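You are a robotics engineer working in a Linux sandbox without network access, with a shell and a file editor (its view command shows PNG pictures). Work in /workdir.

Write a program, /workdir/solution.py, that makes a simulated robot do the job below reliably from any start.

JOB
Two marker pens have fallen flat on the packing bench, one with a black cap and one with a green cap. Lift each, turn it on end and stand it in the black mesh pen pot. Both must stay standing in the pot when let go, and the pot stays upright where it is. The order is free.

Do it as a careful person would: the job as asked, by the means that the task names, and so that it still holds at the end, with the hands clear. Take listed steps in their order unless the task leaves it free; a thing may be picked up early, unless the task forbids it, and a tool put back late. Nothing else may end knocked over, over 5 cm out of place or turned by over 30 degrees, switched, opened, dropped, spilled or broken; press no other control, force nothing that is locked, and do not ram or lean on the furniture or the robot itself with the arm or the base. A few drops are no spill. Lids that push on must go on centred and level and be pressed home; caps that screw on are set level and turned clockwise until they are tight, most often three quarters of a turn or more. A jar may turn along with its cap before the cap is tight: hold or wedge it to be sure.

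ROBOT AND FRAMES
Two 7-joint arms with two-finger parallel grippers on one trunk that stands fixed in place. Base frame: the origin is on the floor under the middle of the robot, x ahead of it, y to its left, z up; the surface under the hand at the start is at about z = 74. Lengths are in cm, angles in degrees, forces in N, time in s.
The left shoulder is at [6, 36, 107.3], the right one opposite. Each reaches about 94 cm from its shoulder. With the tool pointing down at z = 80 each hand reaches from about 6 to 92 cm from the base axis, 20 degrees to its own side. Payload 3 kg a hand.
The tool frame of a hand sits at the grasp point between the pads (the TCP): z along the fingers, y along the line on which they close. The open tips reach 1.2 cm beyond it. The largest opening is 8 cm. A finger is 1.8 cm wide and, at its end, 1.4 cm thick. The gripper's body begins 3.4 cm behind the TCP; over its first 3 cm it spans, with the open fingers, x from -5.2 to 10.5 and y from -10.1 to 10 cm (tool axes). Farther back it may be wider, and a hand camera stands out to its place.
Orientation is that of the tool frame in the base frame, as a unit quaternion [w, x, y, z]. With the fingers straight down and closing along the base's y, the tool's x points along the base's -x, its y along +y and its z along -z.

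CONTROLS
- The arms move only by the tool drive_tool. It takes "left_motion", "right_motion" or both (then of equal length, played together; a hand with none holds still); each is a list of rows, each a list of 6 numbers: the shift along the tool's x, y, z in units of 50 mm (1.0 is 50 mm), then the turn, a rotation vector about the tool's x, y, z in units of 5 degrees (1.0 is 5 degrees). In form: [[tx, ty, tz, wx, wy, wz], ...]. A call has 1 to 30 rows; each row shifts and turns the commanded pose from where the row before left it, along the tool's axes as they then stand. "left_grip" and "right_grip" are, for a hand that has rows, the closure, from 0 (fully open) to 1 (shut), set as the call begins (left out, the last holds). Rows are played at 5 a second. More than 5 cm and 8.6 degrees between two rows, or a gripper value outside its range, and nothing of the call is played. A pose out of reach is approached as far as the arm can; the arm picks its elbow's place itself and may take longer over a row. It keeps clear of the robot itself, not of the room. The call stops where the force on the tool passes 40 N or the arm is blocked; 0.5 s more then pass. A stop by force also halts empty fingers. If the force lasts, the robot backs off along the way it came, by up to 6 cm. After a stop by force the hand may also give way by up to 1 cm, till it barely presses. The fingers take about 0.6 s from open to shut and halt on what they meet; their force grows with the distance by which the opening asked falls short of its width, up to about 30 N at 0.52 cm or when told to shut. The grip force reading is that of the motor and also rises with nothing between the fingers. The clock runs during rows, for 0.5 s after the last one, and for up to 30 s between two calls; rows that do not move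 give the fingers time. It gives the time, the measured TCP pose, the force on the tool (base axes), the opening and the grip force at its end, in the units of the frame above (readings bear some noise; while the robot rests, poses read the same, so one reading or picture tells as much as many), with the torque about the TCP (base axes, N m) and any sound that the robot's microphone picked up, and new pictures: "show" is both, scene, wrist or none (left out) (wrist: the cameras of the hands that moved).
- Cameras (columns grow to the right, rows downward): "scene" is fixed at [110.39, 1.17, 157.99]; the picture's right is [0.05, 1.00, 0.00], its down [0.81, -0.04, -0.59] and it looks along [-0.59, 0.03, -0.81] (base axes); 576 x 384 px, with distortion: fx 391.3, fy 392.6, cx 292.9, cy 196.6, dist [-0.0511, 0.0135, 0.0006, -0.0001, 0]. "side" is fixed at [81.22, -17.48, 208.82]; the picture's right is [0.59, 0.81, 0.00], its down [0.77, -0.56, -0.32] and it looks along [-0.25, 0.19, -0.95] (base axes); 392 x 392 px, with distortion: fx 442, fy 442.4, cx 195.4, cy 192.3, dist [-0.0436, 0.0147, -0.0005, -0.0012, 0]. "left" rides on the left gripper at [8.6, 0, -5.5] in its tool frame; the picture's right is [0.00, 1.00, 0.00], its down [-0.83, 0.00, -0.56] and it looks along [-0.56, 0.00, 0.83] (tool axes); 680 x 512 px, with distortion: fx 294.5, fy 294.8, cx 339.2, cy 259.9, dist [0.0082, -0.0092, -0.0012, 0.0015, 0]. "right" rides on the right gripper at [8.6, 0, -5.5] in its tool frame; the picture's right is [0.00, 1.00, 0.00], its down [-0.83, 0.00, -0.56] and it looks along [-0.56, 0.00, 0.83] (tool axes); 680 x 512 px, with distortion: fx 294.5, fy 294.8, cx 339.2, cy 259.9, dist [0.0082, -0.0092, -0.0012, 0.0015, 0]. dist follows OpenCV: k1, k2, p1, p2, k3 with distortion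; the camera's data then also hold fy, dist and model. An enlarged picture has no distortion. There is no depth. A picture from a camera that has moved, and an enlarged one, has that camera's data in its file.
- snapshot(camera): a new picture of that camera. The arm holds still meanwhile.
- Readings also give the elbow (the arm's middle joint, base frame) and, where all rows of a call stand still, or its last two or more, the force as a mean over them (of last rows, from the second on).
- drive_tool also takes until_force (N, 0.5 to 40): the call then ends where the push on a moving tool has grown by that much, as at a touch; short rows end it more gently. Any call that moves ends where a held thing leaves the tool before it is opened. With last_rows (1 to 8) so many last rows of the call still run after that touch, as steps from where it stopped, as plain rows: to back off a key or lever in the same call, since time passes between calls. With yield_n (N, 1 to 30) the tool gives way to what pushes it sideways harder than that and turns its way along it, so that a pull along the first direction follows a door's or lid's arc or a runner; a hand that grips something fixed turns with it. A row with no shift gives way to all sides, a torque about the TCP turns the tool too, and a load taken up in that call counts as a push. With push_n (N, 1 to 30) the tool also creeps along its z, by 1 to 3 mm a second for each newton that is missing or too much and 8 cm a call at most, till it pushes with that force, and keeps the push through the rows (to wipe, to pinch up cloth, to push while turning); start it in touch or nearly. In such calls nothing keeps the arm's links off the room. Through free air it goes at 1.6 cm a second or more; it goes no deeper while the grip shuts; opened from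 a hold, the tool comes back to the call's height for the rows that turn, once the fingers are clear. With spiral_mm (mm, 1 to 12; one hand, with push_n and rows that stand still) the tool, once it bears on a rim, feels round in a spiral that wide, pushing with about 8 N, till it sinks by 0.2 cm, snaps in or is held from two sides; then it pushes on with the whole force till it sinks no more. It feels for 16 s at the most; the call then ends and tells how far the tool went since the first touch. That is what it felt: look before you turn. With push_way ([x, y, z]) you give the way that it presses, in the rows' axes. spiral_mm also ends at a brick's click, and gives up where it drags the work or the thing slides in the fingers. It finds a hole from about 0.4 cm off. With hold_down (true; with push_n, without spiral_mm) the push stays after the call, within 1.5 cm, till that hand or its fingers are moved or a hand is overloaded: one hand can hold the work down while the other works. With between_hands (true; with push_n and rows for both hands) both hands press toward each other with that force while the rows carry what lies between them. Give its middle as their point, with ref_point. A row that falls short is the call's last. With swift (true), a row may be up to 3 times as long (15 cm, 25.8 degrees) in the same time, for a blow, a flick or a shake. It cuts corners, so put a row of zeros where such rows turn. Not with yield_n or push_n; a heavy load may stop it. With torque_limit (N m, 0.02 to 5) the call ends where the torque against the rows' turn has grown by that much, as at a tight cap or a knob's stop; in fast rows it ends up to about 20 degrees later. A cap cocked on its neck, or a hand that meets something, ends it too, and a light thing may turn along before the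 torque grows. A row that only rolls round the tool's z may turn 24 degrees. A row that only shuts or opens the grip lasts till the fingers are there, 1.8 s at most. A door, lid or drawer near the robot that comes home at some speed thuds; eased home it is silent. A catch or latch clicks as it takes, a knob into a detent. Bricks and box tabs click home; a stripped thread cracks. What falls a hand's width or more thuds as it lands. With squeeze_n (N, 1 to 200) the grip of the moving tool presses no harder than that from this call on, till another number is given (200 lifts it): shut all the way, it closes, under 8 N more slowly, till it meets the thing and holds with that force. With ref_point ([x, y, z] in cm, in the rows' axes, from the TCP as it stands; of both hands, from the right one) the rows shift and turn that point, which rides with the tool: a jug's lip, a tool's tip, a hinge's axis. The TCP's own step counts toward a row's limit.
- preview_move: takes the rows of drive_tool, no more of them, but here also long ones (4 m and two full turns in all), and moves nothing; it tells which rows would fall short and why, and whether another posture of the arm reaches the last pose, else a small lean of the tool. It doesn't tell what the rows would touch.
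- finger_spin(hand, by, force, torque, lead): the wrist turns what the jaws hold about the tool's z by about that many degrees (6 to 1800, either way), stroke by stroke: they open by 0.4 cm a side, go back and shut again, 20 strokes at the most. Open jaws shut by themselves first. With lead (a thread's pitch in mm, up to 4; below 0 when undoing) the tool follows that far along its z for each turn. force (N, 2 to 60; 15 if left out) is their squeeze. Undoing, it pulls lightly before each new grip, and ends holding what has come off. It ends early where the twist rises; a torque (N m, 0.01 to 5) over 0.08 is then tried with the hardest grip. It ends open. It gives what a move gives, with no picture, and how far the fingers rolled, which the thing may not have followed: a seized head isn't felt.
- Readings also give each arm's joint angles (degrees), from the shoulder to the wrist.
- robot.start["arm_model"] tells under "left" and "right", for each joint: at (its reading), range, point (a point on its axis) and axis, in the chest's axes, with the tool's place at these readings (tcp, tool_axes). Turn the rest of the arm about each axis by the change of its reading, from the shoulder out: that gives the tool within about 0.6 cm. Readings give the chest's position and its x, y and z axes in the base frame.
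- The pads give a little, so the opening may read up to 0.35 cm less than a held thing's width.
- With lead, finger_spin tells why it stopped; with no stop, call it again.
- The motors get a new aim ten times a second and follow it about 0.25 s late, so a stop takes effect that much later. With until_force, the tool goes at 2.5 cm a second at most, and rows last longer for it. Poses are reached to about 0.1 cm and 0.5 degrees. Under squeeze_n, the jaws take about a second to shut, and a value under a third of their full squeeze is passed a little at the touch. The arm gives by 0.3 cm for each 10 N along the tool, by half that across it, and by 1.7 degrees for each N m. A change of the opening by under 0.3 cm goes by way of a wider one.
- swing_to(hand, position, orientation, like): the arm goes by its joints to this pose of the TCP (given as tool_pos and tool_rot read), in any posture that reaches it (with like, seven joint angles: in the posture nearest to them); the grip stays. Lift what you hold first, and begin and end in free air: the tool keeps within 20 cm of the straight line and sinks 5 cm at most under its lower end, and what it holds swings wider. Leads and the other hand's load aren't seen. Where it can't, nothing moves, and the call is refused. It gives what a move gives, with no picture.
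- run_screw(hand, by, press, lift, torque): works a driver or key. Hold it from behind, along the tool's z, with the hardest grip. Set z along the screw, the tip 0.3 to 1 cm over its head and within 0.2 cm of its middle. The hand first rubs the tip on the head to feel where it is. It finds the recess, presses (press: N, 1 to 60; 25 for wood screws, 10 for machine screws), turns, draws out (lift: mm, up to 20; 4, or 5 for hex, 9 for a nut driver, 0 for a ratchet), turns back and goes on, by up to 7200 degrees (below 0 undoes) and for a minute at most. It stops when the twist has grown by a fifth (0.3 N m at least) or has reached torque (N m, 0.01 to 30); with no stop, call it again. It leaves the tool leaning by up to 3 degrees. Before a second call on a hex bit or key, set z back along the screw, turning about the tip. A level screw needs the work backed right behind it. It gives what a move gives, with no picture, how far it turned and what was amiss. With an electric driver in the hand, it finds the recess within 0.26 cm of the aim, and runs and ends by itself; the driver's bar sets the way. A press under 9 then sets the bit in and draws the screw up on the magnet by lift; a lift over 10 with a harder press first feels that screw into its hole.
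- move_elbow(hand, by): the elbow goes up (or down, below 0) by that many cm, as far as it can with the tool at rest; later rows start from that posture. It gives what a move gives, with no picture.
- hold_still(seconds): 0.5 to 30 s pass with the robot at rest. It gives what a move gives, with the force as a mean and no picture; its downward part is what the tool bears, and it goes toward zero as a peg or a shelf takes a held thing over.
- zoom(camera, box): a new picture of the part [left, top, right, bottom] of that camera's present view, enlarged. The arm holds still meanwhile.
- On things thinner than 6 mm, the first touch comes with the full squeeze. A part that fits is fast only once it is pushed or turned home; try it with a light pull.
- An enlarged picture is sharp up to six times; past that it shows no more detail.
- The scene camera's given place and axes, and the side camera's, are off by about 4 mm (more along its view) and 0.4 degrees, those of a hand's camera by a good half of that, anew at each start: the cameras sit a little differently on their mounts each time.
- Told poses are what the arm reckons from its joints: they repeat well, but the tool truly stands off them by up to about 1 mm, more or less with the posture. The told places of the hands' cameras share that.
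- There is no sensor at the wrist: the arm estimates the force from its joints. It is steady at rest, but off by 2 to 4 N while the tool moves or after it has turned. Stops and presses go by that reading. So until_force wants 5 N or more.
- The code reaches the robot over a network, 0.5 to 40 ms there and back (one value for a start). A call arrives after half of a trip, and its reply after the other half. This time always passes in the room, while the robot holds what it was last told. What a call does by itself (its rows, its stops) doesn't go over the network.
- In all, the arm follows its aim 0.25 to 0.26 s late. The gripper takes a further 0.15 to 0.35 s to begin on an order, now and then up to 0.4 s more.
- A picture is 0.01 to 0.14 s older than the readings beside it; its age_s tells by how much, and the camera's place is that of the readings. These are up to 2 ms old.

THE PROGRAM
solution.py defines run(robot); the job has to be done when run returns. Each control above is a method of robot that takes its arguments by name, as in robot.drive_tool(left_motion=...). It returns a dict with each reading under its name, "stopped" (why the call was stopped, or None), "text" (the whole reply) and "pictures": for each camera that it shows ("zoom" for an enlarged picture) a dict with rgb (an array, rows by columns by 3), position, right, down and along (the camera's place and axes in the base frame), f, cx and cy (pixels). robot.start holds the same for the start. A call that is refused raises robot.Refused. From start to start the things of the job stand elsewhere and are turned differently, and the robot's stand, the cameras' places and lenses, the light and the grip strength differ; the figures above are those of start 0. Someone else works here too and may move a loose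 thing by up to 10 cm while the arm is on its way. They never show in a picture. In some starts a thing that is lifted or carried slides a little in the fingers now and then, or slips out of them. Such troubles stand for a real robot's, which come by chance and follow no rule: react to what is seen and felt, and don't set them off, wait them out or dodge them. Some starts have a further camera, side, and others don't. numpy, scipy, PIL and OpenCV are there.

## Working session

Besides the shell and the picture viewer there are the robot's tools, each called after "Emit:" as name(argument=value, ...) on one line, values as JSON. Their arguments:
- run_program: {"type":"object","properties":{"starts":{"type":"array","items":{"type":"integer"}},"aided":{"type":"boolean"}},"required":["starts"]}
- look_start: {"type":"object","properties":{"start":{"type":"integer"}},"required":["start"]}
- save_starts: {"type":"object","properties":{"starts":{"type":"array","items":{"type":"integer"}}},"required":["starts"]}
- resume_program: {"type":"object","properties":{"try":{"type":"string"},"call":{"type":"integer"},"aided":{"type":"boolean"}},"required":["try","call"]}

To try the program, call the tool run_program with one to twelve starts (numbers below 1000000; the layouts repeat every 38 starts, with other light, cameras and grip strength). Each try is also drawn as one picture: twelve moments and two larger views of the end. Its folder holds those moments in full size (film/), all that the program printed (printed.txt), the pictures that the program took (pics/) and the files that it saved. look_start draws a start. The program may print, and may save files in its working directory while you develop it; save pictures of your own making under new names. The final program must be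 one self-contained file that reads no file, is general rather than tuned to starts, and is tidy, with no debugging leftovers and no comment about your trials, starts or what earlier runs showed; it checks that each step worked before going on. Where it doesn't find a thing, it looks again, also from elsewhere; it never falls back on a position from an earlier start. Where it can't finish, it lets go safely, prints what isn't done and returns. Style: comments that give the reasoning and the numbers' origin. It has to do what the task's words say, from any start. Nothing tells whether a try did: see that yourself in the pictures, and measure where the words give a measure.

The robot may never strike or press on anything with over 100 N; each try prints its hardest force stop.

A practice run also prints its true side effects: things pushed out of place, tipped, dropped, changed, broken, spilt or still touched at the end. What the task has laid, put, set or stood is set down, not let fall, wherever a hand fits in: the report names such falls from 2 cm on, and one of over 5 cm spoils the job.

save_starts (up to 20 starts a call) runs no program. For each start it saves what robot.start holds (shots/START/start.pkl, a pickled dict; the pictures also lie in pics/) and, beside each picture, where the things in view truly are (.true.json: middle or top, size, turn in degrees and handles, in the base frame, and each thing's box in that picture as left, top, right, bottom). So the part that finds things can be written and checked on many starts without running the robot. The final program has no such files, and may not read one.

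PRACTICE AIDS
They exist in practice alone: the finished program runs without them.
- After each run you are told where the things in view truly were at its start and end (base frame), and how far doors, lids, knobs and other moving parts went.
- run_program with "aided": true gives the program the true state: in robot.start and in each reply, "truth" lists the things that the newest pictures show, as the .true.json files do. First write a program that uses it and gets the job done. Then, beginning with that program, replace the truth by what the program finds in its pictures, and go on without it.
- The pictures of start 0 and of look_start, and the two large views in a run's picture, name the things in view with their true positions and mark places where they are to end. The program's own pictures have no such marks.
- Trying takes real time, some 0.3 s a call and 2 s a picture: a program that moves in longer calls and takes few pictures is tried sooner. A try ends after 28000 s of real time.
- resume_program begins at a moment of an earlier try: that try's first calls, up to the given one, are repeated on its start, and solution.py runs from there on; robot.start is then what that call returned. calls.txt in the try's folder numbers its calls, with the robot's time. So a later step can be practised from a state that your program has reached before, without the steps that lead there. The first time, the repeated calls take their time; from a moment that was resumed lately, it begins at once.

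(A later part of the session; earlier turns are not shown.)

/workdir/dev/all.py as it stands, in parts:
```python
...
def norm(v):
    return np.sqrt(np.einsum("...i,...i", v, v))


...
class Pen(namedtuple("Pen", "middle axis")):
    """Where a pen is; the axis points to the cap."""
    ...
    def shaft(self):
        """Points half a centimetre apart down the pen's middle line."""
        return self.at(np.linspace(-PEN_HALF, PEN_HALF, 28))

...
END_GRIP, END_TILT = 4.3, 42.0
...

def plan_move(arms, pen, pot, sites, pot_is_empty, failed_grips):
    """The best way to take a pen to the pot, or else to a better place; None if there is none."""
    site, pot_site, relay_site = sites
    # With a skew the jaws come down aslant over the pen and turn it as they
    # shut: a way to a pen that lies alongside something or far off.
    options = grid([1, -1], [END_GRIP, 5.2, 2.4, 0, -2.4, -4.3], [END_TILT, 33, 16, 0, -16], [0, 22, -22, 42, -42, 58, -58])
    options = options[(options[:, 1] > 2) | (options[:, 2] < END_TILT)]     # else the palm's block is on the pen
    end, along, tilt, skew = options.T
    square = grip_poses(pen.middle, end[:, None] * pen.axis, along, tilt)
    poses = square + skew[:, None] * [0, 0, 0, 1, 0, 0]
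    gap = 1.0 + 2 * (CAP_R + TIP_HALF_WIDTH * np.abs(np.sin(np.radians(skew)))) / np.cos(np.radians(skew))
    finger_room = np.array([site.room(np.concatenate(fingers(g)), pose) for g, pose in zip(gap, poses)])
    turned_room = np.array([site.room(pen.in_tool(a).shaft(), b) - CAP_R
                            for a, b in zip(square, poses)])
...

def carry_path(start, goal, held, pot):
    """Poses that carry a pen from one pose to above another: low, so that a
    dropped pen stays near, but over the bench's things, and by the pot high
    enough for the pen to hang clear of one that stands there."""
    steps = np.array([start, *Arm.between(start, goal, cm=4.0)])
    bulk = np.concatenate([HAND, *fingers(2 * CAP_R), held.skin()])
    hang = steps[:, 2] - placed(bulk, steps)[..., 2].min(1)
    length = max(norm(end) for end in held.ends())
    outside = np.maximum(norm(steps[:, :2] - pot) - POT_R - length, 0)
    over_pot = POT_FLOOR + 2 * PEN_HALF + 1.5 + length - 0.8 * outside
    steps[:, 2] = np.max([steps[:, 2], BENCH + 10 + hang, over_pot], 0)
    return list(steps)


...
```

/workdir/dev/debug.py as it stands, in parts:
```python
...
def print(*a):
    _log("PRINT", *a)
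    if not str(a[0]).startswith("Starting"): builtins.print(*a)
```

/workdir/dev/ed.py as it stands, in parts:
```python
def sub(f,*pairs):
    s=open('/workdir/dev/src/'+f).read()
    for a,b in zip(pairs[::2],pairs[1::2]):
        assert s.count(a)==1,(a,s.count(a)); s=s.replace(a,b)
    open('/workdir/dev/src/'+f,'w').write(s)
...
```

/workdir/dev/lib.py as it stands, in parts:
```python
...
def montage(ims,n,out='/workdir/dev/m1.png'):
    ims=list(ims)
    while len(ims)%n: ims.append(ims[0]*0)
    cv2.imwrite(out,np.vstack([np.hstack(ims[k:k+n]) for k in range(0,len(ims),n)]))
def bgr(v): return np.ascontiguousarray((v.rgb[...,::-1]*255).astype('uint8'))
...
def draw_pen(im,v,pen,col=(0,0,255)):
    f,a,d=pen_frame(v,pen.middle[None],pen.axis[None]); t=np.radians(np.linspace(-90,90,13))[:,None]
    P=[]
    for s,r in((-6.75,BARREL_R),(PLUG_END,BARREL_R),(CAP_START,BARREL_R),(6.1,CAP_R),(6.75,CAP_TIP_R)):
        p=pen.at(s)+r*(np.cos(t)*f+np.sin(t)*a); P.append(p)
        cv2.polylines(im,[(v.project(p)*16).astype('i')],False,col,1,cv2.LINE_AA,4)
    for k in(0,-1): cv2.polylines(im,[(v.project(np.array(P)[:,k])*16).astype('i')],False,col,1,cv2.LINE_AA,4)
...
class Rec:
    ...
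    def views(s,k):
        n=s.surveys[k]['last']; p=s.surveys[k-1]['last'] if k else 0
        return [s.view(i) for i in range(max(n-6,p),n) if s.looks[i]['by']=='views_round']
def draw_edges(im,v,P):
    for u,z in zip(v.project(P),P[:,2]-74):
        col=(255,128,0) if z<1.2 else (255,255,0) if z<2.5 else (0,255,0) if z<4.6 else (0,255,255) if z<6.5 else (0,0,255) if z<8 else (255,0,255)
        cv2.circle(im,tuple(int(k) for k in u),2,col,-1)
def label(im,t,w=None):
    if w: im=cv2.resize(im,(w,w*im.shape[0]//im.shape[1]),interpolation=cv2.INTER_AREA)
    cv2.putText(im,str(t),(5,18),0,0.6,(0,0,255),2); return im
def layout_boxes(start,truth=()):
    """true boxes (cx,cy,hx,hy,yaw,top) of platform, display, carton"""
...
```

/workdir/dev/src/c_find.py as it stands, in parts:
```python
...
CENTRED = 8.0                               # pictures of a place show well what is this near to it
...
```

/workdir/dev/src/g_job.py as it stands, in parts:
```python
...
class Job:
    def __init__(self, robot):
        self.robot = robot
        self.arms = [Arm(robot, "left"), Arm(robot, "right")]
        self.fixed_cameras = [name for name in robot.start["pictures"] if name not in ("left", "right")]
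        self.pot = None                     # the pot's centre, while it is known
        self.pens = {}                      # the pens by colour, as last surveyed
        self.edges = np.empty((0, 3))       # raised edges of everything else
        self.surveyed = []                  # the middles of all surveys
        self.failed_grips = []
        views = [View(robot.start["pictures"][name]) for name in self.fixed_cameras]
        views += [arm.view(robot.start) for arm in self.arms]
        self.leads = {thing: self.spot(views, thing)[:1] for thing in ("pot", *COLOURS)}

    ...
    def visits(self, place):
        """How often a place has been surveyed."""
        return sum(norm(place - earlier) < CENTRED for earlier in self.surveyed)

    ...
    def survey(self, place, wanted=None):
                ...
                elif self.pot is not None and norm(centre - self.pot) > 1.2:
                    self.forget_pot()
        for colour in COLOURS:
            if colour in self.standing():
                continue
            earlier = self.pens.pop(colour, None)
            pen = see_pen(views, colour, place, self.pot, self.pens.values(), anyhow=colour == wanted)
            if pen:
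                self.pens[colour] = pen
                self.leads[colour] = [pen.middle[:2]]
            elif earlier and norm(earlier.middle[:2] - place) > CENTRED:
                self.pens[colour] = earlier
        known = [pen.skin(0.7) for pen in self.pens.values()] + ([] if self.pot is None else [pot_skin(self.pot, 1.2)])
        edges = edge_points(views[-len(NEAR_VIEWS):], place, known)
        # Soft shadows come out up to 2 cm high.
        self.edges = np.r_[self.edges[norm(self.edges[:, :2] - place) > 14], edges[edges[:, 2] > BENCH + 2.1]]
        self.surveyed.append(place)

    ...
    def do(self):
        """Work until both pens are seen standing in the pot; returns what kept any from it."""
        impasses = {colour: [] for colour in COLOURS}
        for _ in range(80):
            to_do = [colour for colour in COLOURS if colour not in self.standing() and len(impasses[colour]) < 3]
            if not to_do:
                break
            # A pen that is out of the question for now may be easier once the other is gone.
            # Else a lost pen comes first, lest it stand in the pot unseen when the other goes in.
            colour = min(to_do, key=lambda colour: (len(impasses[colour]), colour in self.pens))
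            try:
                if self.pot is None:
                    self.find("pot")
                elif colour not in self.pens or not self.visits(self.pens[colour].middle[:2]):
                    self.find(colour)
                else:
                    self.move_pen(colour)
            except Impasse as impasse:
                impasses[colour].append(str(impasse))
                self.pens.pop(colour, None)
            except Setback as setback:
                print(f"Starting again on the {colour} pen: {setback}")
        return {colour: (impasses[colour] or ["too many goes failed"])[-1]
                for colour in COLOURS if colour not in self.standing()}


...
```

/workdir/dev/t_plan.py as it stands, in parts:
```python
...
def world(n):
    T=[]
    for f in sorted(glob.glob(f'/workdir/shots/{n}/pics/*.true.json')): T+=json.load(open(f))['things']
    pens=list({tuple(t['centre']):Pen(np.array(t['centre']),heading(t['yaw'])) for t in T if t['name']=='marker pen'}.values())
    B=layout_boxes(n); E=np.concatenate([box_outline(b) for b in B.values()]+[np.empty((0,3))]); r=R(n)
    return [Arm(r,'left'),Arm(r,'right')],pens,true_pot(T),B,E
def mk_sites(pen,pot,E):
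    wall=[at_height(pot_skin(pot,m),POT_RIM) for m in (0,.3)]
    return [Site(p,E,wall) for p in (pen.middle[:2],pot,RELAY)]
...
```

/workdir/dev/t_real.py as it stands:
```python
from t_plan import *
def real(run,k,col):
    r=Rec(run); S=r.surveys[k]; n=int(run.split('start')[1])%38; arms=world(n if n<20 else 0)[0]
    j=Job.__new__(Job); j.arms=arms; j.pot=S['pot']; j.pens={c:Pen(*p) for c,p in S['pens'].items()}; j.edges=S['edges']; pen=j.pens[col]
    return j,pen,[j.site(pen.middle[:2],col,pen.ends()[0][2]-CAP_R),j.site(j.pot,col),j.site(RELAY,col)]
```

```bash
cd /workdir && for r in runs/014*; do echo -n "$r "; grep "survey ->" $r/log.txt | tail -1 | sed 's/.*||//'; done; grep -n "survey ->\|look \|plan_move\|pose_in_pot\|PRINT\|left the tool\|force on" runs/014_start17/log.txt | sed 's/ q \[[^]]*\]//' | cut -c1-250 | sed -n 1,200p | awk '{print}' | grep -v "look" | sed 's/\[[0-9.]*s\] #/#/' | cut -c1-260
```

```text
runs/014_start11  mar[61.7, -18.5, 80.8]y65t66 mar[63.3, -18.4, 81.1]y-138t89 pen[61.8, -19.6, 78.9]y-168t0
runs/014_start121  mar[77.5, 23.0, 81.1]y-41t90 mar[80.1, 24.9, 81.0]y-11t101 pen[78.6, 24.9, 78.9]y-68t0
runs/014_start17  mar[69.3, -27.2, 81.1]y-49t90 mar[72.7, -25.8, 81.1]y-178t104 pen[70.9, -26.1, 78.9]y-94t0
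runs/014_start45  mar[76.0, 25.2, 81.1]y-6t90 mar[80.4, 24.9, 81.1]y171t77 pen[78.2, 25.0, 78.9]y-68t0
runs/014_start52  mar[82.3, -22.4, 81.1]y-15t90 mar[86.2, -21.0, 81.1]y16t80 pen[84.2, -21.4, 78.9]y8t0
runs/014_start76  mar[82.1, 22.5, 81.1]y-25t90 mar[86.5, 22.6, 81.1]y169t77 pen[84.4, 22.7, 78.9]y-172t0
runs/014_start78  mar[84.9, -8.5, 81.1]y-35t90 mar[88.8, -8.3, 81.1]y19t75 pen[86.9, -8.9, 78.9]y50t0
runs/014_start79  mar[80.3, -30.3, 81.1]y30t90 mar[84.0, -30.0, 81.1]y2t78 pen[82.1, -30.1, 78.9]y165t0
runs/014_start85  mar[83.9, 7.6, 81.1]y-24t90 mar[87.7, 6.1, 81.1]y-22t102 pen[85.6, 6.8, 78.9]y-71t0
runs/014_start89  mar[88.9, -18.2, 81.1]y56t90 mar[85.3, -18.1, 81.1]y130t96 pen[86.6, -19.1, 78.9]y87t0
runs/014_start92  mar[74.3, 23.2, 81.1]y19t90 mar[76.7, 23.9, 81.1]y44t90 pen[76.4, 23.9, 78.9]y-123t0
runs/014_start95  mar[78.5, -23.8, 81.1]y14t90 mar[82.6, -22.9, 81.1]y-173t76 pen[80.5, -23.4, 78.9]y157t0
18:  19.0   survey -> None #0 pot [ 70.2  -26.31]  standing [] || mar[74.1, 17.6, 74.9]y-169t0 mar[54.2, -42.9, 74.9]y-158t0 pen[70.2, -26.2, 78.9]y-94t0
33:  31.0   survey -> None #1 pot [ 70.2  -26.31] greenPen([ 54.3  -43.17  74.9 ] yaw-158 rise0) standing [] || mar[74.1, 17.6, 74.9]y-169t0 mar[54.2, -42.9, 74.9]y-158t0 pen[70.2, -26.2, 78.9]y-94t0
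45:  42.2   survey -> None #2 pot [ 70.2  -26.31] greenPen([ 54.3  -43.17  74.9 ] yaw-158 rise0) blackPen([74.15 17.49 74.9 ] yaw-169 rise0) standing [] || mar[74.1, 17.6, 74.9]y-169t0 mar[54.2, -42.9, 74.9]y-158t0
47:  42.2   plan_move  -> Plan(right [  50.31  -44.78   75.69 -135.97  -42.      0.  ] gap5.2 pot=True [ 71.72 -26.08  85.72   8.6   38.     0.  ]) [1.1s] 
62:  62.0       . drive r 29 [54.31, -37.84, 93.78] gap 0.0 22.8 F [-3.5, -2.4, -0.3] stopped in row 9 (right hand): the held thing left the tool; the commanded pose is now the measured one 
63:  62.0   ! stand_up Setback('stopped in row 9 (right hand): the held thing left the tool')
66:  63.3 ! move_pen Setback('stopped in row 9 (right hand): the held thing left the tool')
67:  63.3 PRINT Starting again on the green pen: stopped in row 9 (right hand): the held thing left the tool
83:  72.8   survey -> None #3 pot [ 70.2  -26.31] greenPen([ 57.31 -37.    74.9 ] yaw-136 rise0) blackPen([74.15 17.49 74.9 ] yaw-169 rise0) standing [] || mar[74.1, 17.6, 74.9]y-169t0 mar[57.2, -36.8, 75.0]y-136t36 pen[70.2, -26.2, 78.9]y-94t
85:  72.8   plan_move  -> Plan(right [ 57.31 -37.    75.6   43.57 -16.     0.  ] gap4.3 pot=False [ 59.  -12.   75.6  30.  -16.    0. ]) [2.0s] 
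96:  86.2   survey -> None #4 pot [ 70.2  -26.31] greenPen([ 57.31 -37.    74.9 ] yaw-136 rise0) blackPen([74.16 17.54 74.9 ] yaw-169 rise0) standing [] || mar[74.1, 17.6, 74.9]y-169t0 mar[57.2, -36.8, 75.0]y-136t36 pen[70.2, -26.2, 78.9]y-94t
98:  86.2   plan_move  -> Plan(right [ 57.31 -37.    75.6   43.57 -16.     0.  ] gap4.3 pot=False [ 59.  -12.   75.6  30.  -16.    0. ]) [2.1s] 
109:  96.5 PRINT Starting again on the green pen: the pen is no longer where it was
125: 105.7   survey -> None #5 pot [ 70.2  -26.31] greenPen([ 51.38 -38.68  74.9 ] yaw-145 rise0) blackPen([74.16 17.54 74.9 ] yaw-169 rise0) standing [] || mar[74.1, 17.6, 74.9]y-169t0 mar[51.4, -38.5, 75.0]y-146t90 pen[70.2, -26.2, 78.9]y-94
127: 105.7   plan_move  -> Plan(right [ 54.92 -36.23  75.7   34.63 -33.     0.  ] gap4.3 pot=True [ 71.47 -25.46  85.72  33.6   47.     0.  ]) [1.0s] 
141: 122.1       . drive r 17 [56.9, -32.74, 99.59] gap 0.0 22.7 F [-2.1, 0.4, 0.3] stopped in row 10 (right hand): the held thing left the tool; the commanded pose is now the measured one 
142: 122.1   ! stand_up Setback('stopped in row 10 (right hand): the held thing left the tool')
145: 123.5 ! move_pen Setback('stopped in row 10 (right hand): the held thing left the tool')
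146: 123.5 PRINT Starting again on the green pen: stopped in row 10 (right hand): the held thing left the tool
161: 131.5   survey -> None #6 pot [ 70.2  -26.31] greenPen([ 54.29 -34.41  74.9 ] yaw-144 rise0) blackPen([74.16 17.54 74.9 ] yaw-169 rise0) standing [] || mar[74.1, 17.6, 74.9]y-169t0 mar[54.3, -34.3, 75.0]y-145t72 pen[70.2, -26.2, 78.9]y-94
163: 131.5   plan_move  -> Plan(right [  50.81  -36.94   75.69 -122.08  -42.      0.  ] gap5.2 pot=True [ 71.72 -26.08  85.72   8.6   38.     0.  ]) [1.2s] 
177: 151.8       . drive r 26 [62.85, -21.72, 100.48] gap 0.0 22.7 F [2.5, -3.3, 1.5] stopped in row 25 (right hand): the held thing left the tool; the commanded pose is now the measured one thud
178: 151.8   ! stand_up Setback('stopped in row 25 (right hand): the held thing left the tool')
181: 153.1 ! move_pen Setback('stopped in row 25 (right hand): the held thing left the tool')
182: 153.1 PRINT Starting again on the green pen: stopped in row 25 (right hand): the held thing left the tool
197: 161.0   survey -> None #7 pot [ 70.2  -26.31] greenPen([ 62.85 -24.96  74.9 ] yaw-90 rise0) blackPen([74.16 17.54 74.9 ] yaw-169 rise0) standing [] || mar[74.1, 17.6, 74.9]y-169t0 mar[62.9, -24.8, 74.9]y-91t179 pen[70.2, -26.2, 78.9]y-93t
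199: 161.0   plan_move  -> Plan(right [ 62.87 -20.66  75.69  89.71 -42.     0.  ] gap4.3 pot=True [ 71.72 -26.08  85.72   8.6   38.     0.  ]) [1.4s] 
217: 181.3     pose_in_pot  -> [ 71.69 -26.02  85.74   8.6   39.03   0.  ] [0.5s] 
219: 186.8       . drive r 4 [71.68, -26.18, 85.74] gap 0.0 21.3 F [-1.5, 0.2, 1.4] stopped in row 4 (right hand): the held thing left the tool; the commanded pose is now the measured one 
245: 205.0   survey -> None #8 pot [ 70.89 -26.21] greenPen([ 72.81 -25.73  81.27] yaw-177 rise-75) blackPen([74.16 17.54 74.9 ] yaw-169 rise0) standing ['green'] || mar[74.1, 17.6, 74.9]y-169t0 mar[72.7, -25.8, 81.1]y-178t104 pen[70.9, -26.1,
247: 205.0   plan_move  -> Plan(left [  69.95   16.69   75.69 -168.6   -42.      0.  ] gap4.3 pot=True [ 69.2  -27.36  85.78 -43.79  44.     0.  ]) [0.8s] 
262: 229.9       . drive l 25 [60.44, -11.48, 98.21] gap 0.0 21.1 F [0.6, -1.1, -1.5] stopped in row 19 (left hand): the held thing left the tool; the commanded pose is now the measured one 
263: 229.9   ! stand_up Setback('stopped in row 19 (left hand): the held thing left the tool')
266: 231.3 ! move_pen Setback('stopped in row 19 (left hand): the held thing left the tool')
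267: 231.3 PRINT Starting again on the black pen: stopped in row 19 (left hand): the held thing left the tool
280: 241.6   survey -> None #9 pot [ 70.89 -26.21] greenPen([ 72.81 -25.73  81.27] yaw-177 rise-75) blackPen([62.87 -1.27 74.9 ] yaw-122 rise0) standing ['green'] || mar[62.7, -1.1, 74.9]y-122t0 mar[72.7, -25.8, 81.1]y-178t104 pen[70.9, -26.1,
282: 241.6   plan_move  -> Plan(left [ 65.16   2.37  75.69  57.94 -42.     0.  ] gap4.3 pot=True [ 69.2  -27.36  85.78 -43.79  44.     0.  ]) [0.8s] 
301: 264.3     pose_in_pot  -> [ 69.15 -27.33  85.84 -43.79  38.35   0.  ] [0.5s] 
330: 290.6   survey -> None #10 pot [ 70.85 -26.23] greenPen([ 72.77 -25.83  81.15] yaw-174 rise-75) blackPen([ 69.2  -27.48  81.27] yaw-116 rise-89) standing ['green', 'black'] || mar[69.3, -27.2, 81.1]y-49t90 mar[72.7, -25.8, 81.1]y-178t104 
332: 298.3 PRINT Both pens stand in the pot.
```

```bash
cd /workdir && grep -B16 -A2 "! pick_up Setback('the fingers missed" runs/014_start89/log.txt | cut -c1-220; echo; grep -B8 -A4 "force on" runs/014_start52/log.txt | cut -c1-300; echo; grep -B3 -A4 "REFUSED" runs/014_start85/log.txt | cut -c1-300
```

```text
 160.5   survey -> None [6.3s] #7 pot [ 86.57 -19.24] greenPen([ 85.27 -18.1   81.14] yaw133 rise72) blackPen([66.03  4.87 74.9 ] yaw-162 rise0) standing ['green'] || mar[70.0, 5.9, 74.9]y15t0 mar[85.3, -18.1, 81.1]y130t
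 160.5 > move_pen black
 160.5   plan_move  -> Plan(right [ 61.93   3.55  75.69 197.87 -42.     0.  ] gap4.3 pot=True [ 88.18 -19.62  85.72  61.74  50.     0.  ]) [2.1s] 
 171.9     . swing r 0 [61.93, 3.52, 98.03] q [61, 23, -31, 119, -43, 0, -119] gap 7.98 0.0 F [-0.9, 5.9, 4.4]  
 171.9   > pick_up 
 173.4       . drive r 5 [61.93, 3.58, 82.68] q [71, 50, -44, 114, -39, -18, -106] gap 4.28 0.0 F [-1.8, 3.4, 4.8]  
 173.4       look 45 mar[70.0, 5.9, 74.9]y15t0 mar[85.3, -18.1, 81.1]y130t96 pen[86.6, -19.1, 78.9]y87t0
 173.4     fit_pen  -> (Pen([65.89  4.96 74.9 ] yaw-165 rise0), 0.80) [0.1s] black pen_p
 177.2       . drive r 16 [61.76, 3.82, 78.14] q [73, 58, -45, 111, -34, -19, -102] gap 4.28 0.1 F [-1.2, 1.7, -0.6]  
 177.2       look 46 mar[70.0, 5.9, 74.9]y15t0 mar[85.3, -18.1, 81.1]y130t96 pen[86.6, -19.1, 78.9]y87t0
 177.2     fit_pen  -> (Pen([65.94  5.   74.9 ] yaw-165 rise0), 0.81) [0.1s] black pen_p
 179.6       . drive r 9 [61.81, 3.93, 75.75] q [72, 62, -44, 110, -28, -20, -106] gap 4.28 0.1 F [0.9, 0.5, -0.4]  
 179.6       look 47 mar[70.0, 5.9, 74.9]y15t0 mar[85.3, -18.1, 81.1]y130t96 pen[86.6, -19.1, 78.9]y87t0
 179.6     fit_pen  -> (Pen([65.96  4.96 74.9 ] yaw-164 rise0), 0.80) [0.1s] black pen_p
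 180.8       . drive r 1 [61.8, 3.93, 75.74] q [72, 62, -44, 110, -28, -20, -106] gap 0.0 27.8 F [0.9, 1.1, 0.1]  
 182.0       . drive r 1 [61.8, 3.93, 75.74] q [72, 62, -44, 110, -28, -20, -106] gap 4.29 0.1 F [1.0, 1.2, 0.0]  
 182.0   ! pick_up Setback('the fingers missed the pen')
 182.0   > recover 
 183.3       . drive r 4 [61.8, 3.93, 75.74] q [72, 62, -44, 110, -28, -20, -106] gap 4.29 0.0 F [1.3, 1.1, 0.2]  

 300.5       look 68 mar[74.8, -7.6, 75.0]y66t54 mar[86.2, -21.0, 81.1]y16t80 pen[84.2, -21.4, 78.9]y8t0
 300.5     fit_pen  -> (Pen([74.79 -7.56 74.9 ] yaw67 rise0), 0.96) [0.1s] black pen_p
 303.1       . drive r 10 [74.83, -7.58, 75.41] q [21, 61, 2, 71, -2, 48, -43] gap 4.29 0.0 F [0.6, -1.0, -1.6]  
 303.1       look 69 mar[74.8, -7.6, 75.0]y66t54 mar[86.2, -21.0, 81.1]y16t80 pen[84.2, -21.4, 78.9]y8t0
 303.1     fit_pen  -> (Pen([74.82 -7.54 74.9 ] yaw66 rise0), 0.86) [0.1s] black pen_p
 304.8       . drive r 1 [74.83, -7.58, 75.4] q [21, 61, 2, 71, -2, 48, -43] gap 1.59 27.3 F [0.7, -1.4, -1.2]  
 304.8   > lay_down 
 307.1       . drive r 9 [63.04, -12.06, 86.14] q [21, 28, 2, 112, -1, 40, -37] gap 1.59 27.2 F [-1.1, -0.1, -1.6]  
 312.3       . drive r 11 [63.0, -12.03, 75.39] q [22, 41, 0, 110, 0, 29, -37] gap 1.59 26.7 F [0.3, -1.5, -0.7] stopped in row 11 (right hand): the force on the tool changed by as much as was asked; the commanded pose now lies on the row's line, as far along as the tool got 
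 313.9       . drive r 1 [63.0, -12.03, 75.39] q [22, 41, 0, 110, 0, 29, -37] gap 2.99 0.1 F [0.3, -1.4, -1.3]  
 313.9 > find black
 313.9   > survey [ 63. -12.] black
 315.4       . drive r 5 [63.07, -11.95, 98.01] q [21, 17, 2, 109, 0, 53, -37] gap 2.99 0.2 F [0.0, -1.3, -2.8]  

  70.3 > move_pen green
  70.3   plan_move  -> Plan(left [  48.69  -32.55   75.69 -171.44  -42.      0.  ] gap5.2 pot=True [ 87.03   6.23  85.72 -20.17  38.     0.  ]) [3.8s] 
  77.7     . swing r 0 [40.0, -48.04, 104.02] q [-19, -32, -1, 154, 0, 57, -19] gap 8.0 0.1 F [-0.1, -1.1, -0.9]  
  77.7   REFUSED swing_to it found no way there; nothing moved
  82.2     . drive l 22 [47.99, -23.37, 98.29] q [42, 42, 31, 78, -59, 79, -65] gap 4.3 0.0 F [-4.1, -7.0, 1.6]  
  82.2     . preview left hand would fall short: row 3, 4, 5, 6 (row 3: the arm would meet the other arm; short by 4.7 cm and 14.0 degrees; another posture of the arm reaches the last pose)
  82.2 ! move_pen Setback('the arm cannot follow the way')
  82.2 PRINT Starting again on the green pen: the arm cannot follow the way
```

```bash
cd /workdir && cat dev/show.py dev/lib.py; grep "survey ->" runs/014_start89/log.txt | cut -c1-200; grep -n -B14 "160.5   survey ->" runs/014_start89/log.txt | cut -c1-150
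```

```text
# show.py RUN ncols width item...   item: 12 = look 12, s3 = survey 3's last view with findings, S3 = its four views
from lib import *
r=Rec(sys.argv[1]); n=int(sys.argv[2]); w=int(sys.argv[3]); ims=[]
for a in sys.argv[4:]:
    if a[0] in 'sS':
        k=int(a[1:]); V=r.views(k); S=r.surveys[k]
        if a[0]=='S': ims+=[label(bgr(v),a,w) for v in V[:-1]]
        v=V[-1]; im=bgr(v); draw_edges(im,v,S['edges'])
        for p in S['pens'].values(): draw_pen(im,v,Pen(*p))
        if S['pot'] is not None: draw_pot(im,v,S['pot'])
        ims.append(label(im,a,w))
    else: ims.append(label(bgr(r.view(int(a))),a,w))
montage(ims,n)
import glob,os
_d=os.path.dirname(__file__)
exec(compile(''.join(open(f).read() for f in sorted(glob.glob(_d+'/src/*.py'))),'/workdir/dev/all.py','exec'))
open(_d+'/all.py','w').write(''.join(open(f).read() for f in sorted(glob.glob(_d+'/src/*.py'))))
import pickle,time,json,sys
np.set_printoptions(precision=2,suppress=True,linewidth=200)
def montage(ims,n,out='/workdir/dev/m1.png'):
    ims=list(ims)
    while len(ims)%n: ims.append(ims[0]*0)
    cv2.imwrite(out,np.vstack([np.hstack(ims[k:k+n]) for k in range(0,len(ims),n)]))
def bgr(v): return np.ascontiguousarray((v.rgb[...,::-1]*255).astype('uint8'))
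def load_pic(path):
    d=json.load(open(path[:-4]+'.json')); d['rgb']=cv2.imread(path)[...,::-1]; return d
def draw_pen(im,v,pen,col=(0,0,255)):
    f,a,d=pen_frame(v,pen.middle[None],pen.axis[None]); t=np.radians(np.linspace(-90,90,13))[:,None]
    P=[]
    for s,r in((-6.75,BARREL_R),(PLUG_END,BARREL_R),(CAP_START,BARREL_R),(6.1,CAP_R),(6.75,CAP_TIP_R)):
        p=pen.at(s)+r*(np.cos(t)*f+np.sin(t)*a); P.append(p)
        cv2.polylines(im,[(v.project(p)*16).astype('i')],False,col,1,cv2.LINE_AA,4)
    for k in(0,-1): cv2.polylines(im,[(v.project(np.array(P)[:,k])*16).astype('i')],False,col,1,cv2.LINE_AA,4)
def draw_pot(im,v,c,col=(0,255,255)):
    for r,z in((POT_R,POT_RIM),(POT_INNER_R,POT_RIM-RIM_BAND),(3.9,74.1)):
        cv2.polylines(im,[(v.project(np.r_[c[:2],z]+r*heading(np.arange(0,360,10)))*16).astype('i')],True,col,1,cv2.LINE_AA,4)
def true_pens(truth):
    return dict(zip(("black","green"),[Pen(np.array(t['centre']),heading(t['yaw'])) for t in truth if t['name']=='marker pen']))
def true_pot(truth): return np.array([t for t in truth if t['name']=='pot of pens'][0]['top'][:2])
class Rec:
    def __init__(s,run):
        s.d=glob.glob(f'/workdir/runs/{run}')[0]; r=pickle.load(open(s.d+'/rec.pkl','rb')); s.looks=r['looks']; s.surveys=r['surveys']
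        s.files=[f for f in sorted(glob.glob(s.d+'/pics/*t.png'),key=lambda f:int(os.path.basename(f).split('_')[0])) if not os.path.basename(f).startswith('000_')]
        if len(s.files)!=len(s.looks): print('pics',len(s.files),'looks',len(s.looks))
    def view(s,i):
        l=s.looks[i]; return hand_view(load_pic(s.files[i]),l['pose'],l['gap'],l['off'])
    def views(s,k):
        n=s.surveys[k]['last']; p=s.surveys[k-1]['last'] if k else 0
        return [s.view(i) for i in range(max(n-6,p),n) if s.looks[i]['by']=='views_round']
def draw_edges(im,v,P):
    for u,z in zip(v.project(P),P[:,2]-74):
        col=(255,128,0) if z<1.2 else (255,255,0) if z<2.5 else (0,255,0) if z<4.6 else (0,255,255) if z<6.5 else (0,0,255) if z<8 else (255,0,255)
        cv2.circle(im,tuple(int(k) for k in u),2,col,-1)
def label(im,t,w=None):
    if w: im=cv2.resize(im,(w,w*im.shape[0]//im.shape[1]),interpolation=cv2.INTER_AREA)
    cv2.putText(im,str(t),(5,18),0,0.6,(0,0,255),2); return im
def layout_boxes(start,truth=()):
    """true boxes (cx,cy,hx,hy,yaw,top) of platform, display, carton"""
    T=list(truth or [])
    if not T:
        for f in glob.glob(f'/workdir/shots/{start%38}/pics/*.true.json'): T+=json.load(open(f))['things']
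    B={}
    for t in T:
        if t['name']=='tare button':
            x,y=t['centre'][:2]; B['plat']=(x+19.45,y+7.5,16,16,0,80); B['disp']=(x+.3,y+7.5,3.4,10.5,0,77.8)
        if t['name']=='small box lid': x,y=t['centre'][:2]; B['box']=(x+2.15,y-.1,7.45,10,-2,81)
    return B
def box_dist(P,b):
    d=(P[:,:2]-b[:2])@np.array([heading(b[4])[:2],heading(b[4]+90)[:2]]).T
    return norm(np.c_[np.maximum(abs(d)-b[2:4],0),np.maximum(P[:,2]-b[5],0)])
def box_outline(b):
    c=np.array([[1,1],[1,-1],[-1,-1],[-1,1],[1,1]])*b[2:4]
    p=np.concatenate([np.linspace(u,v,int(norm(u-v)*2)) for u,v in zip(c,c[1:])])@np.array([heading(b[4])[:2],heading(b[4]+90)[:2]])+b[:2]
    return np.c_[p,0*p[:,0]+b[5]]
  18.5   survey -> None [4.7s] #0 pot [ 86.63 -19.26]  standing [] || mar[70.0, 5.9, 74.9]y15t0 mar[57.7, -56.5, 74.9]y72t0 pen[86.7, -19.1, 78.9]y87t0
  30.4   survey -> None [2.1s] #1 pot [ 86.63 -19.26] greenPen([ 57.46 -56.64  74.9 ] yaw73 rise0) standing [] || mar[70.0, 5.9, 74.9]y15t0 mar[57.7, -56.5, 74.9]y72t0
  42.9   survey -> None [1.4s] #2 pot [ 86.63 -19.26] greenPen([ 57.46 -56.64  74.9 ] yaw73 rise0) blackPen([69.9   5.98 74.9 ] yaw15 rise0) standing [] || mar[70.0, 5.9, 74.9]y15t0 mar[57.7, -56.5, 7
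  66.3   survey -> None [2.1s] #3 pot [ 86.63 -19.26] greenPen([ 56.83 -48.74  74.9 ] yaw79 rise0) blackPen([69.9   5.98 74.9 ] yaw15 rise0) standing [] || mar[70.0, 5.9, 74.9]y15t0 mar[57.1, -48.6, 7
  79.8   survey -> None [1.3s] #4 pot [ 86.63 -19.26] greenPen([ 56.83 -48.74  74.9 ] yaw79 rise0) blackPen([70.05  5.91 74.9 ] yaw15 rise0) standing [] || mar[70.0, 5.9, 74.9]y15t0 mar[57.1, -48.6, 7
 110.5   survey -> None [1.8s] #5 pot [ 86.63 -19.26] greenPen([ 56.05 -27.41  74.9 ] yaw71 rise0) blackPen([66.03  4.87 74.9 ] yaw-162 rise0) standing [] || mar[70.0, 5.9, 74.9]y15t0 mar[56.0, -27.2,
 120.2   survey -> None [1.9s] #6 pot [ 86.63 -19.26] greenPen([ 55.94 -27.37  74.9 ] yaw71 rise0) blackPen([66.03  4.87 74.9 ] yaw-162 rise0) standing [] || mar[70.0, 5.9, 74.9]y15t0 mar[56.0, -27.2,
 160.5   survey -> None [6.3s] #7 pot [ 86.57 -19.24] greenPen([ 85.27 -18.1   81.14] yaw133 rise72) blackPen([66.03  4.87 74.9 ] yaw-162 rise0) standing ['green'] || mar[70.0, 5.9, 74.9]y15t0 mar[85.
 196.2   survey -> None [1.3s] #8 pot [ 86.57 -19.24] greenPen([ 85.27 -18.1   81.14] yaw133 rise72) blackPen([69.89  5.94 74.9 ] yaw15 rise0) standing ['green'] || mar[70.0, 5.9, 74.9]y15t0 mar[85.3,
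 241.7   survey -> None [6.0s] #9 pot [ 86.55 -19.23] greenPen([ 85.25 -18.1   81.17] yaw133 rise72) blackPen([ 88.86 -18.36  81.15] yaw-148 rise-89) standing ['green', 'black'] || mar[88.9, -18.2, 81
171- 160.5       . drive r 4 [75.62, -24.84, 100.97] q [12, 26, -4, 93, 5, 53, -21] gap 7.98 0.2 F [-0.3, 2.4, 0.4]  
172- 160.5     fit_pot  -> ([ 86.57 -19.24], 0.48) [0.2s] 
173- 160.5     fit_pen  -> (Pen([ 89.45 -15.3   75.61] yaw50 rise8), 0.43) [0.3s] green pen_p
174- 160.5     fit_pen  -> (Pen([ 89.91 -12.89  76.89] yaw99 rise8), 0.26) [0.3s] green pen_p
175- 160.5     fit_pen  -> (Pen([ 95.04 -13.54  74.51] yaw78 rise-0), 0.30) [0.3s] green pen_p
176- 160.5     fit_pen  -> (Pen([ 85.27 -18.09  81.14] yaw133 rise72), 0.89) [0.4s] green stand
177- 160.5     fit_pen  -> (Pen([ 86.29 -16.79  81.28] yaw178 rise67), 0.71) [0.3s] green stand
178- 160.5     fit_pen  -> (Pen([ 85.27 -18.1   81.14] yaw133 rise72), 0.89) [0.3s] green stand
179- 160.5     fit_pen  -> (Pen([ 87.27 -25.49  73.77] yaw103 rise-5), 0.54) [0.3s] black pen_p
180- 160.5     fit_pen  -> (Pen([ 86.3  -25.51  74.5 ] yaw91 rise-14), 0.55) [0.3s] black pen_p
181- 160.5     fit_pen  -> (Pen([ 86.28 -25.51  74.49] yaw91 rise-14), 0.55) [0.3s] black pen_p
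182- 160.5     fit_pen  -> (Pen([ 84.98 -19.96  80.41] yaw-153 rise-75), 0.40) [0.4s] black stand
183- 160.5     fit_pen  -> (Pen([ 89.67 -18.58  78.97] yaw8 rise-82), 0.41) [0.3s] black stand
184- 160.5     fit_pen  -> (Pen([ 88.42 -17.3   78.75] yaw118 rise-72), 0.38) [0.3s] black stand
185: 160.5   survey -> None [6.3s] #7 pot [ 86.57 -19.24] greenPen([ 85.27 -18.1   81.14] yaw133 rise72) blackPen([66.03  4.87 74.9 ] yaw-162 rise0) s
```

```bash
cd /workdir/dev && grep -B9 "110.5   survey ->" ../runs/014_start89/log.txt | cut -c1-130; grep "> survey" ../runs/014_start89/log.txt | sed -n 6p; python show.py 014_start89 3 500 S5 45 47
```

```text
 107.4       . drive r 5 [56.55, -20.46, 100.97] q [21, 2, -4, 125, 0, 56, -8] gap 8.0 0.0 F [0.4, 0.5, -2.4]  
 109.1       . drive r 6 [49.63, -5.95, 101.1] q [29, 2, 5, 124, 0, 56, 8] gap 8.0 0.1 F [-0.9, 0.8, -2.2]  
 110.5       . drive r 4 [51.29, -14.09, 100.86] q [24, -2, 1, 130, 0, 55, 0] gap 8.0 0.0 F [-1.2, 1.6, -2.2]  
 110.5     fit_pen  -> (Pen([ 55.95 -27.33  75.16] yaw71 rise2), 1.08) [0.2s] green pen_p
 110.5     fit_pen  -> (Pen([ 55.95 -27.33  75.16] yaw71 rise2), 1.08) [0.2s] green pen_p
 110.5     fit_pen  -> (Pen([ 58.55 -27.1   75.26] yaw111 rise-13), 0.33) [0.2s] green pen_p
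 110.5     fit_pen  -> (Pen([ 55.26 -27.14  74.75] yaw78 rise-3), 0.70) [0.2s] black pen_p
 110.5     fit_pen  -> (Pen([ 56.57 -27.92  74.85] yaw66 rise9), 0.59) [0.2s] black pen_p
 110.5     fit_pen  -> (Pen([65.9   4.74 75.08] yaw-162 rise2), 0.75) [0.2s] black pen_p
 110.5   survey -> None [1.8s] #5 pot [ 86.63 -19.26] greenPen([ 56.05 -27.41  74.9 ] yaw71 rise0) blackPen([66.03  4.87 74.9 ] ya
 101.5   > survey [ 54.89 -12.35] green
```

View /workdir/dev/m1.png

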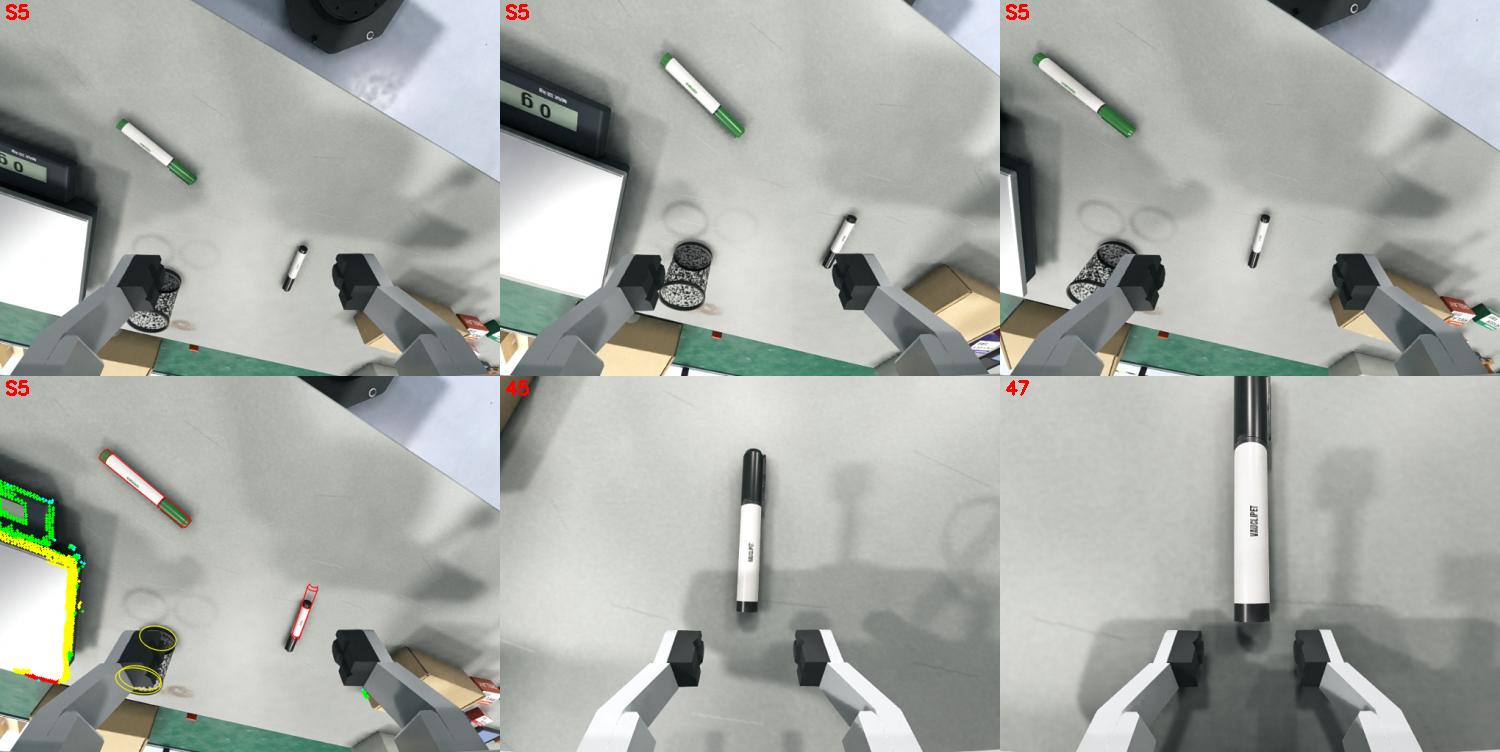

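```bash
cd /workdir/dev && cat ed.py; python - <<'E'
from ed import *
sub('g_job.py','''        self.pens = {}                      # the pens by colour, as last surveyed
''','''        self.pens = {}                      # the pens by colour, as last surveyed
        self.well_seen = {}                 # whether that was in the middle of the pictures
''','''            if pen:
                self.pens[colour] = pen
                self.leads[colour] = [pen.middle[:2]]
            elif earlier and norm(earlier.middle[:2] - place) > CENTRED:
                self.pens[colour] = earlier
''','''            unmoved = pen and earlier and norm(pen.shaft() - earlier.shaft()).max() < 1.2
            if earlier and norm(earlier.middle[:2] - place) > CENTRED and (unmoved or not pen):
                self.pens[colour] = earlier
            elif pen:
                self.pens[colour] = pen
                self.well_seen[colour] = norm(pen.middle[:2] - place) < CENTRED
                self.leads[colour] = [pen.middle[:2]]
''','''not self.visits(self.pens[colour].middle[:2])''','''not self.well_seen[colour]''')
E
cat t_plot.py; time python t_plan.py; python t_plot.py
```

```text
def sub(f,*pairs):
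    s=open('/workdir/dev/src/'+f).read()
    for a,b in zip(pairs[::2],pairs[1::2]):
        assert s.count(a)==1,(a,s.count(a)); s=s.replace(a,b)
    open('/workdir/dev/src/'+f,'w').write(s)
def span(f,a,b,new):
    s=open('/workdir/dev/src/'+f).read(); i=s.index(a); j=s.index(b,i) if b else len(s)
    open('/workdir/dev/src/'+f,'w').write(s[:i]+new+s[j:])
from t_plan import *
O=[o for o in pickle.load(open('plan.pkl','rb')) if o[3]=='none']; ims=[]; W={}
for n,kind,p,_,t in O[:40]:
    if n not in W: W[n]=world(n)
    arms,pens,pot,B,E=W[n]; p=Pen(*p); im=np.full((170,170,3),255,np.uint8); im[0]=im[:,0]=150
    u=lambda P:np.ascontiguousarray((85-(P[...,1::-1]-p.middle[1::-1])*4).astype('i'))
    for b in B.values(): cv2.fillPoly(im,[u(box_outline(b))],(150,150,150))
    cv2.circle(im,tuple(u(pot).tolist()),16,(0,0,0),2); cv2.polylines(im,[u(p.shaft())],False,(0,150,0),6)
    cv2.putText(im,f"{n}{kind[0]} {p.middle[0]:.0f},{p.middle[1]:.0f}",(3,14),0,0.5,(0,0,255),1); ims.append(im)
montage(ims,8)
[(('drop', 'direct'), 93), (('drop', 'none'), 7), (('drop', 'relay'), 20), (('moved', 'direct'), 109), (('moved', 'relay'), 11)] [1.21 3.04 7.35]
real	3m22.920s
user	6m36.550s
sys	0m1.292s
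```

View /workdir/dev/m1.png

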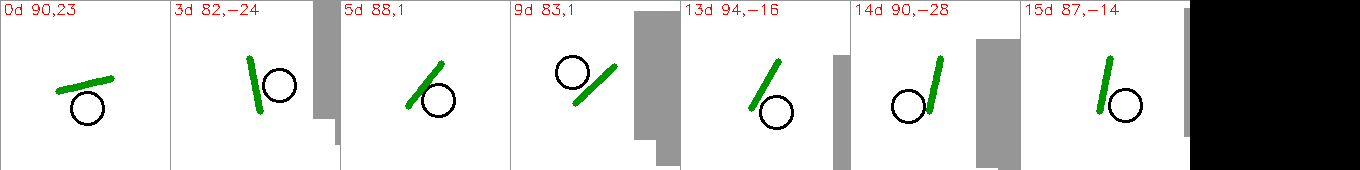

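```bash
cd /workdir/dev && cat > t_none.py <<'E'
from t_real import *
import t_plan, inspect
src=open('all.py').read(); i=src.index('def plan_move'); j=src.index('def carry_path')
O=[o for o in pickle.load(open('plan.pkl','rb')) if o[3]=='none']
cases=[]
for n,kind,p,_,t in O:
    arms,pens,pot,B,E=world(n); p=Pen(*p); cases.append((n,arms,p,pot,mk_sites(p,pot,E)))
for run in ('011_start45','011_start17'):
    r=Rec(run); k=len(r.surveys)-1
    for col,p in r.surveys[k]['pens'].items():
        if p[0][2]<76:
            jb,pen,sites=real(run,k,col); cases.append((run,jb.arms,pen,jb.pot,sites))
print(arms[0].limits.tolist())
for al,ti in (("[END_GRIP, 5.2, 2.4, 0, -2.4, -4.3]","[END_TILT, 33, 16, 0, -16]"),("[END_GRIP, 5.2, 5.8, 2.4, 0, -2.4, -4.3, -5.8]","[END_TILT, 33, 16, 0, -14, -27]")):
    s=src[i:j].replace("[END_GRIP, 5.2, 2.4, 0, -2.4, -4.3]",al).replace("[END_TILT, 33, 16, 0, -16]",ti); exec(s)
    for n,arms,p,pot,sites in cases:
        t=time.time(); pl=plan_move(arms,p,pot,sites,True,[])
        print(n,None if pl is None else (pl.arm.name,pl.grip,round(pl.gap,1),pl.into_pot),round(time.time()-t,1))
E
python t_none.py
```

```text
[[-164.0, 164.0], [-99.0, 99.0], [-164.0, 164.0], [6.0, 174.0], [-164.0, 164.0], [-33.0, 179.0], [-209.0, 119.0]]
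0 None 0.4
3 None 0.5
5 None 0.6
9 None 0.6
13 None 0.6
14 None 0.6
15 None 0.4
011_start45 None 0.4
011_start17 None 0.7
0 None 0.5
3 ('right', array([ 76.55, -25.  ,  75.7 , 190.92, -33.  ,   0.  ]), np.float64(3.3), True) 1.2
5 ('left', array([  83.64,    4.25,   75.7 , -218.73,  -33.  ,    0.  ]), np.float64(3.1), False) 3.2
9 None 0.7
13 None 0.8
14 None 0.7
15 None 0.6
011_start45 None 0.5
011_start17 None 0.9
```

```bash
cd /workdir/dev && python - <<'E'
from lib import *
ims=[]
for run in ('011_start45','011_start17'):
    r=Rec(run); k=len(r.surveys)-1; S=r.surveys[k]; v=r.views(k)[-1]; im=bgr(v); draw_edges(im,v,S['edges'])
    for p in S['pens'].values(): draw_pen(im,v,Pen(*p))
    ims.append(label(im,run,640)); print(S['pens'],S['pot'],layout_boxes(int(run.split('start')[1])))
montage(ims,2)
E
```

```text
{'black': (array([80.2 , 24.69, 81.17]), array([ 0.25, -0.04,  0.97])), 'green': (array([ 90.7 , -18.53,  74.9 ]), array([0.43, 0.91, 0.  ]))} [78.19 24.92] {}
{'black': (array([ 70.53, -26.72,  81.36]), array([-0.,  0.,  1.])), 'green': (array([ 75.03, -36.11,  74.9 ]), array([ 1.  , -0.08,  0.  ]))} [ 70.19 -26.6 ] {'plat': (84.95, -54.5, 16, 16, 0, 80), 'disp': (65.8, -54.5, 3.4, 10.5, 0, 77.8)}
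```

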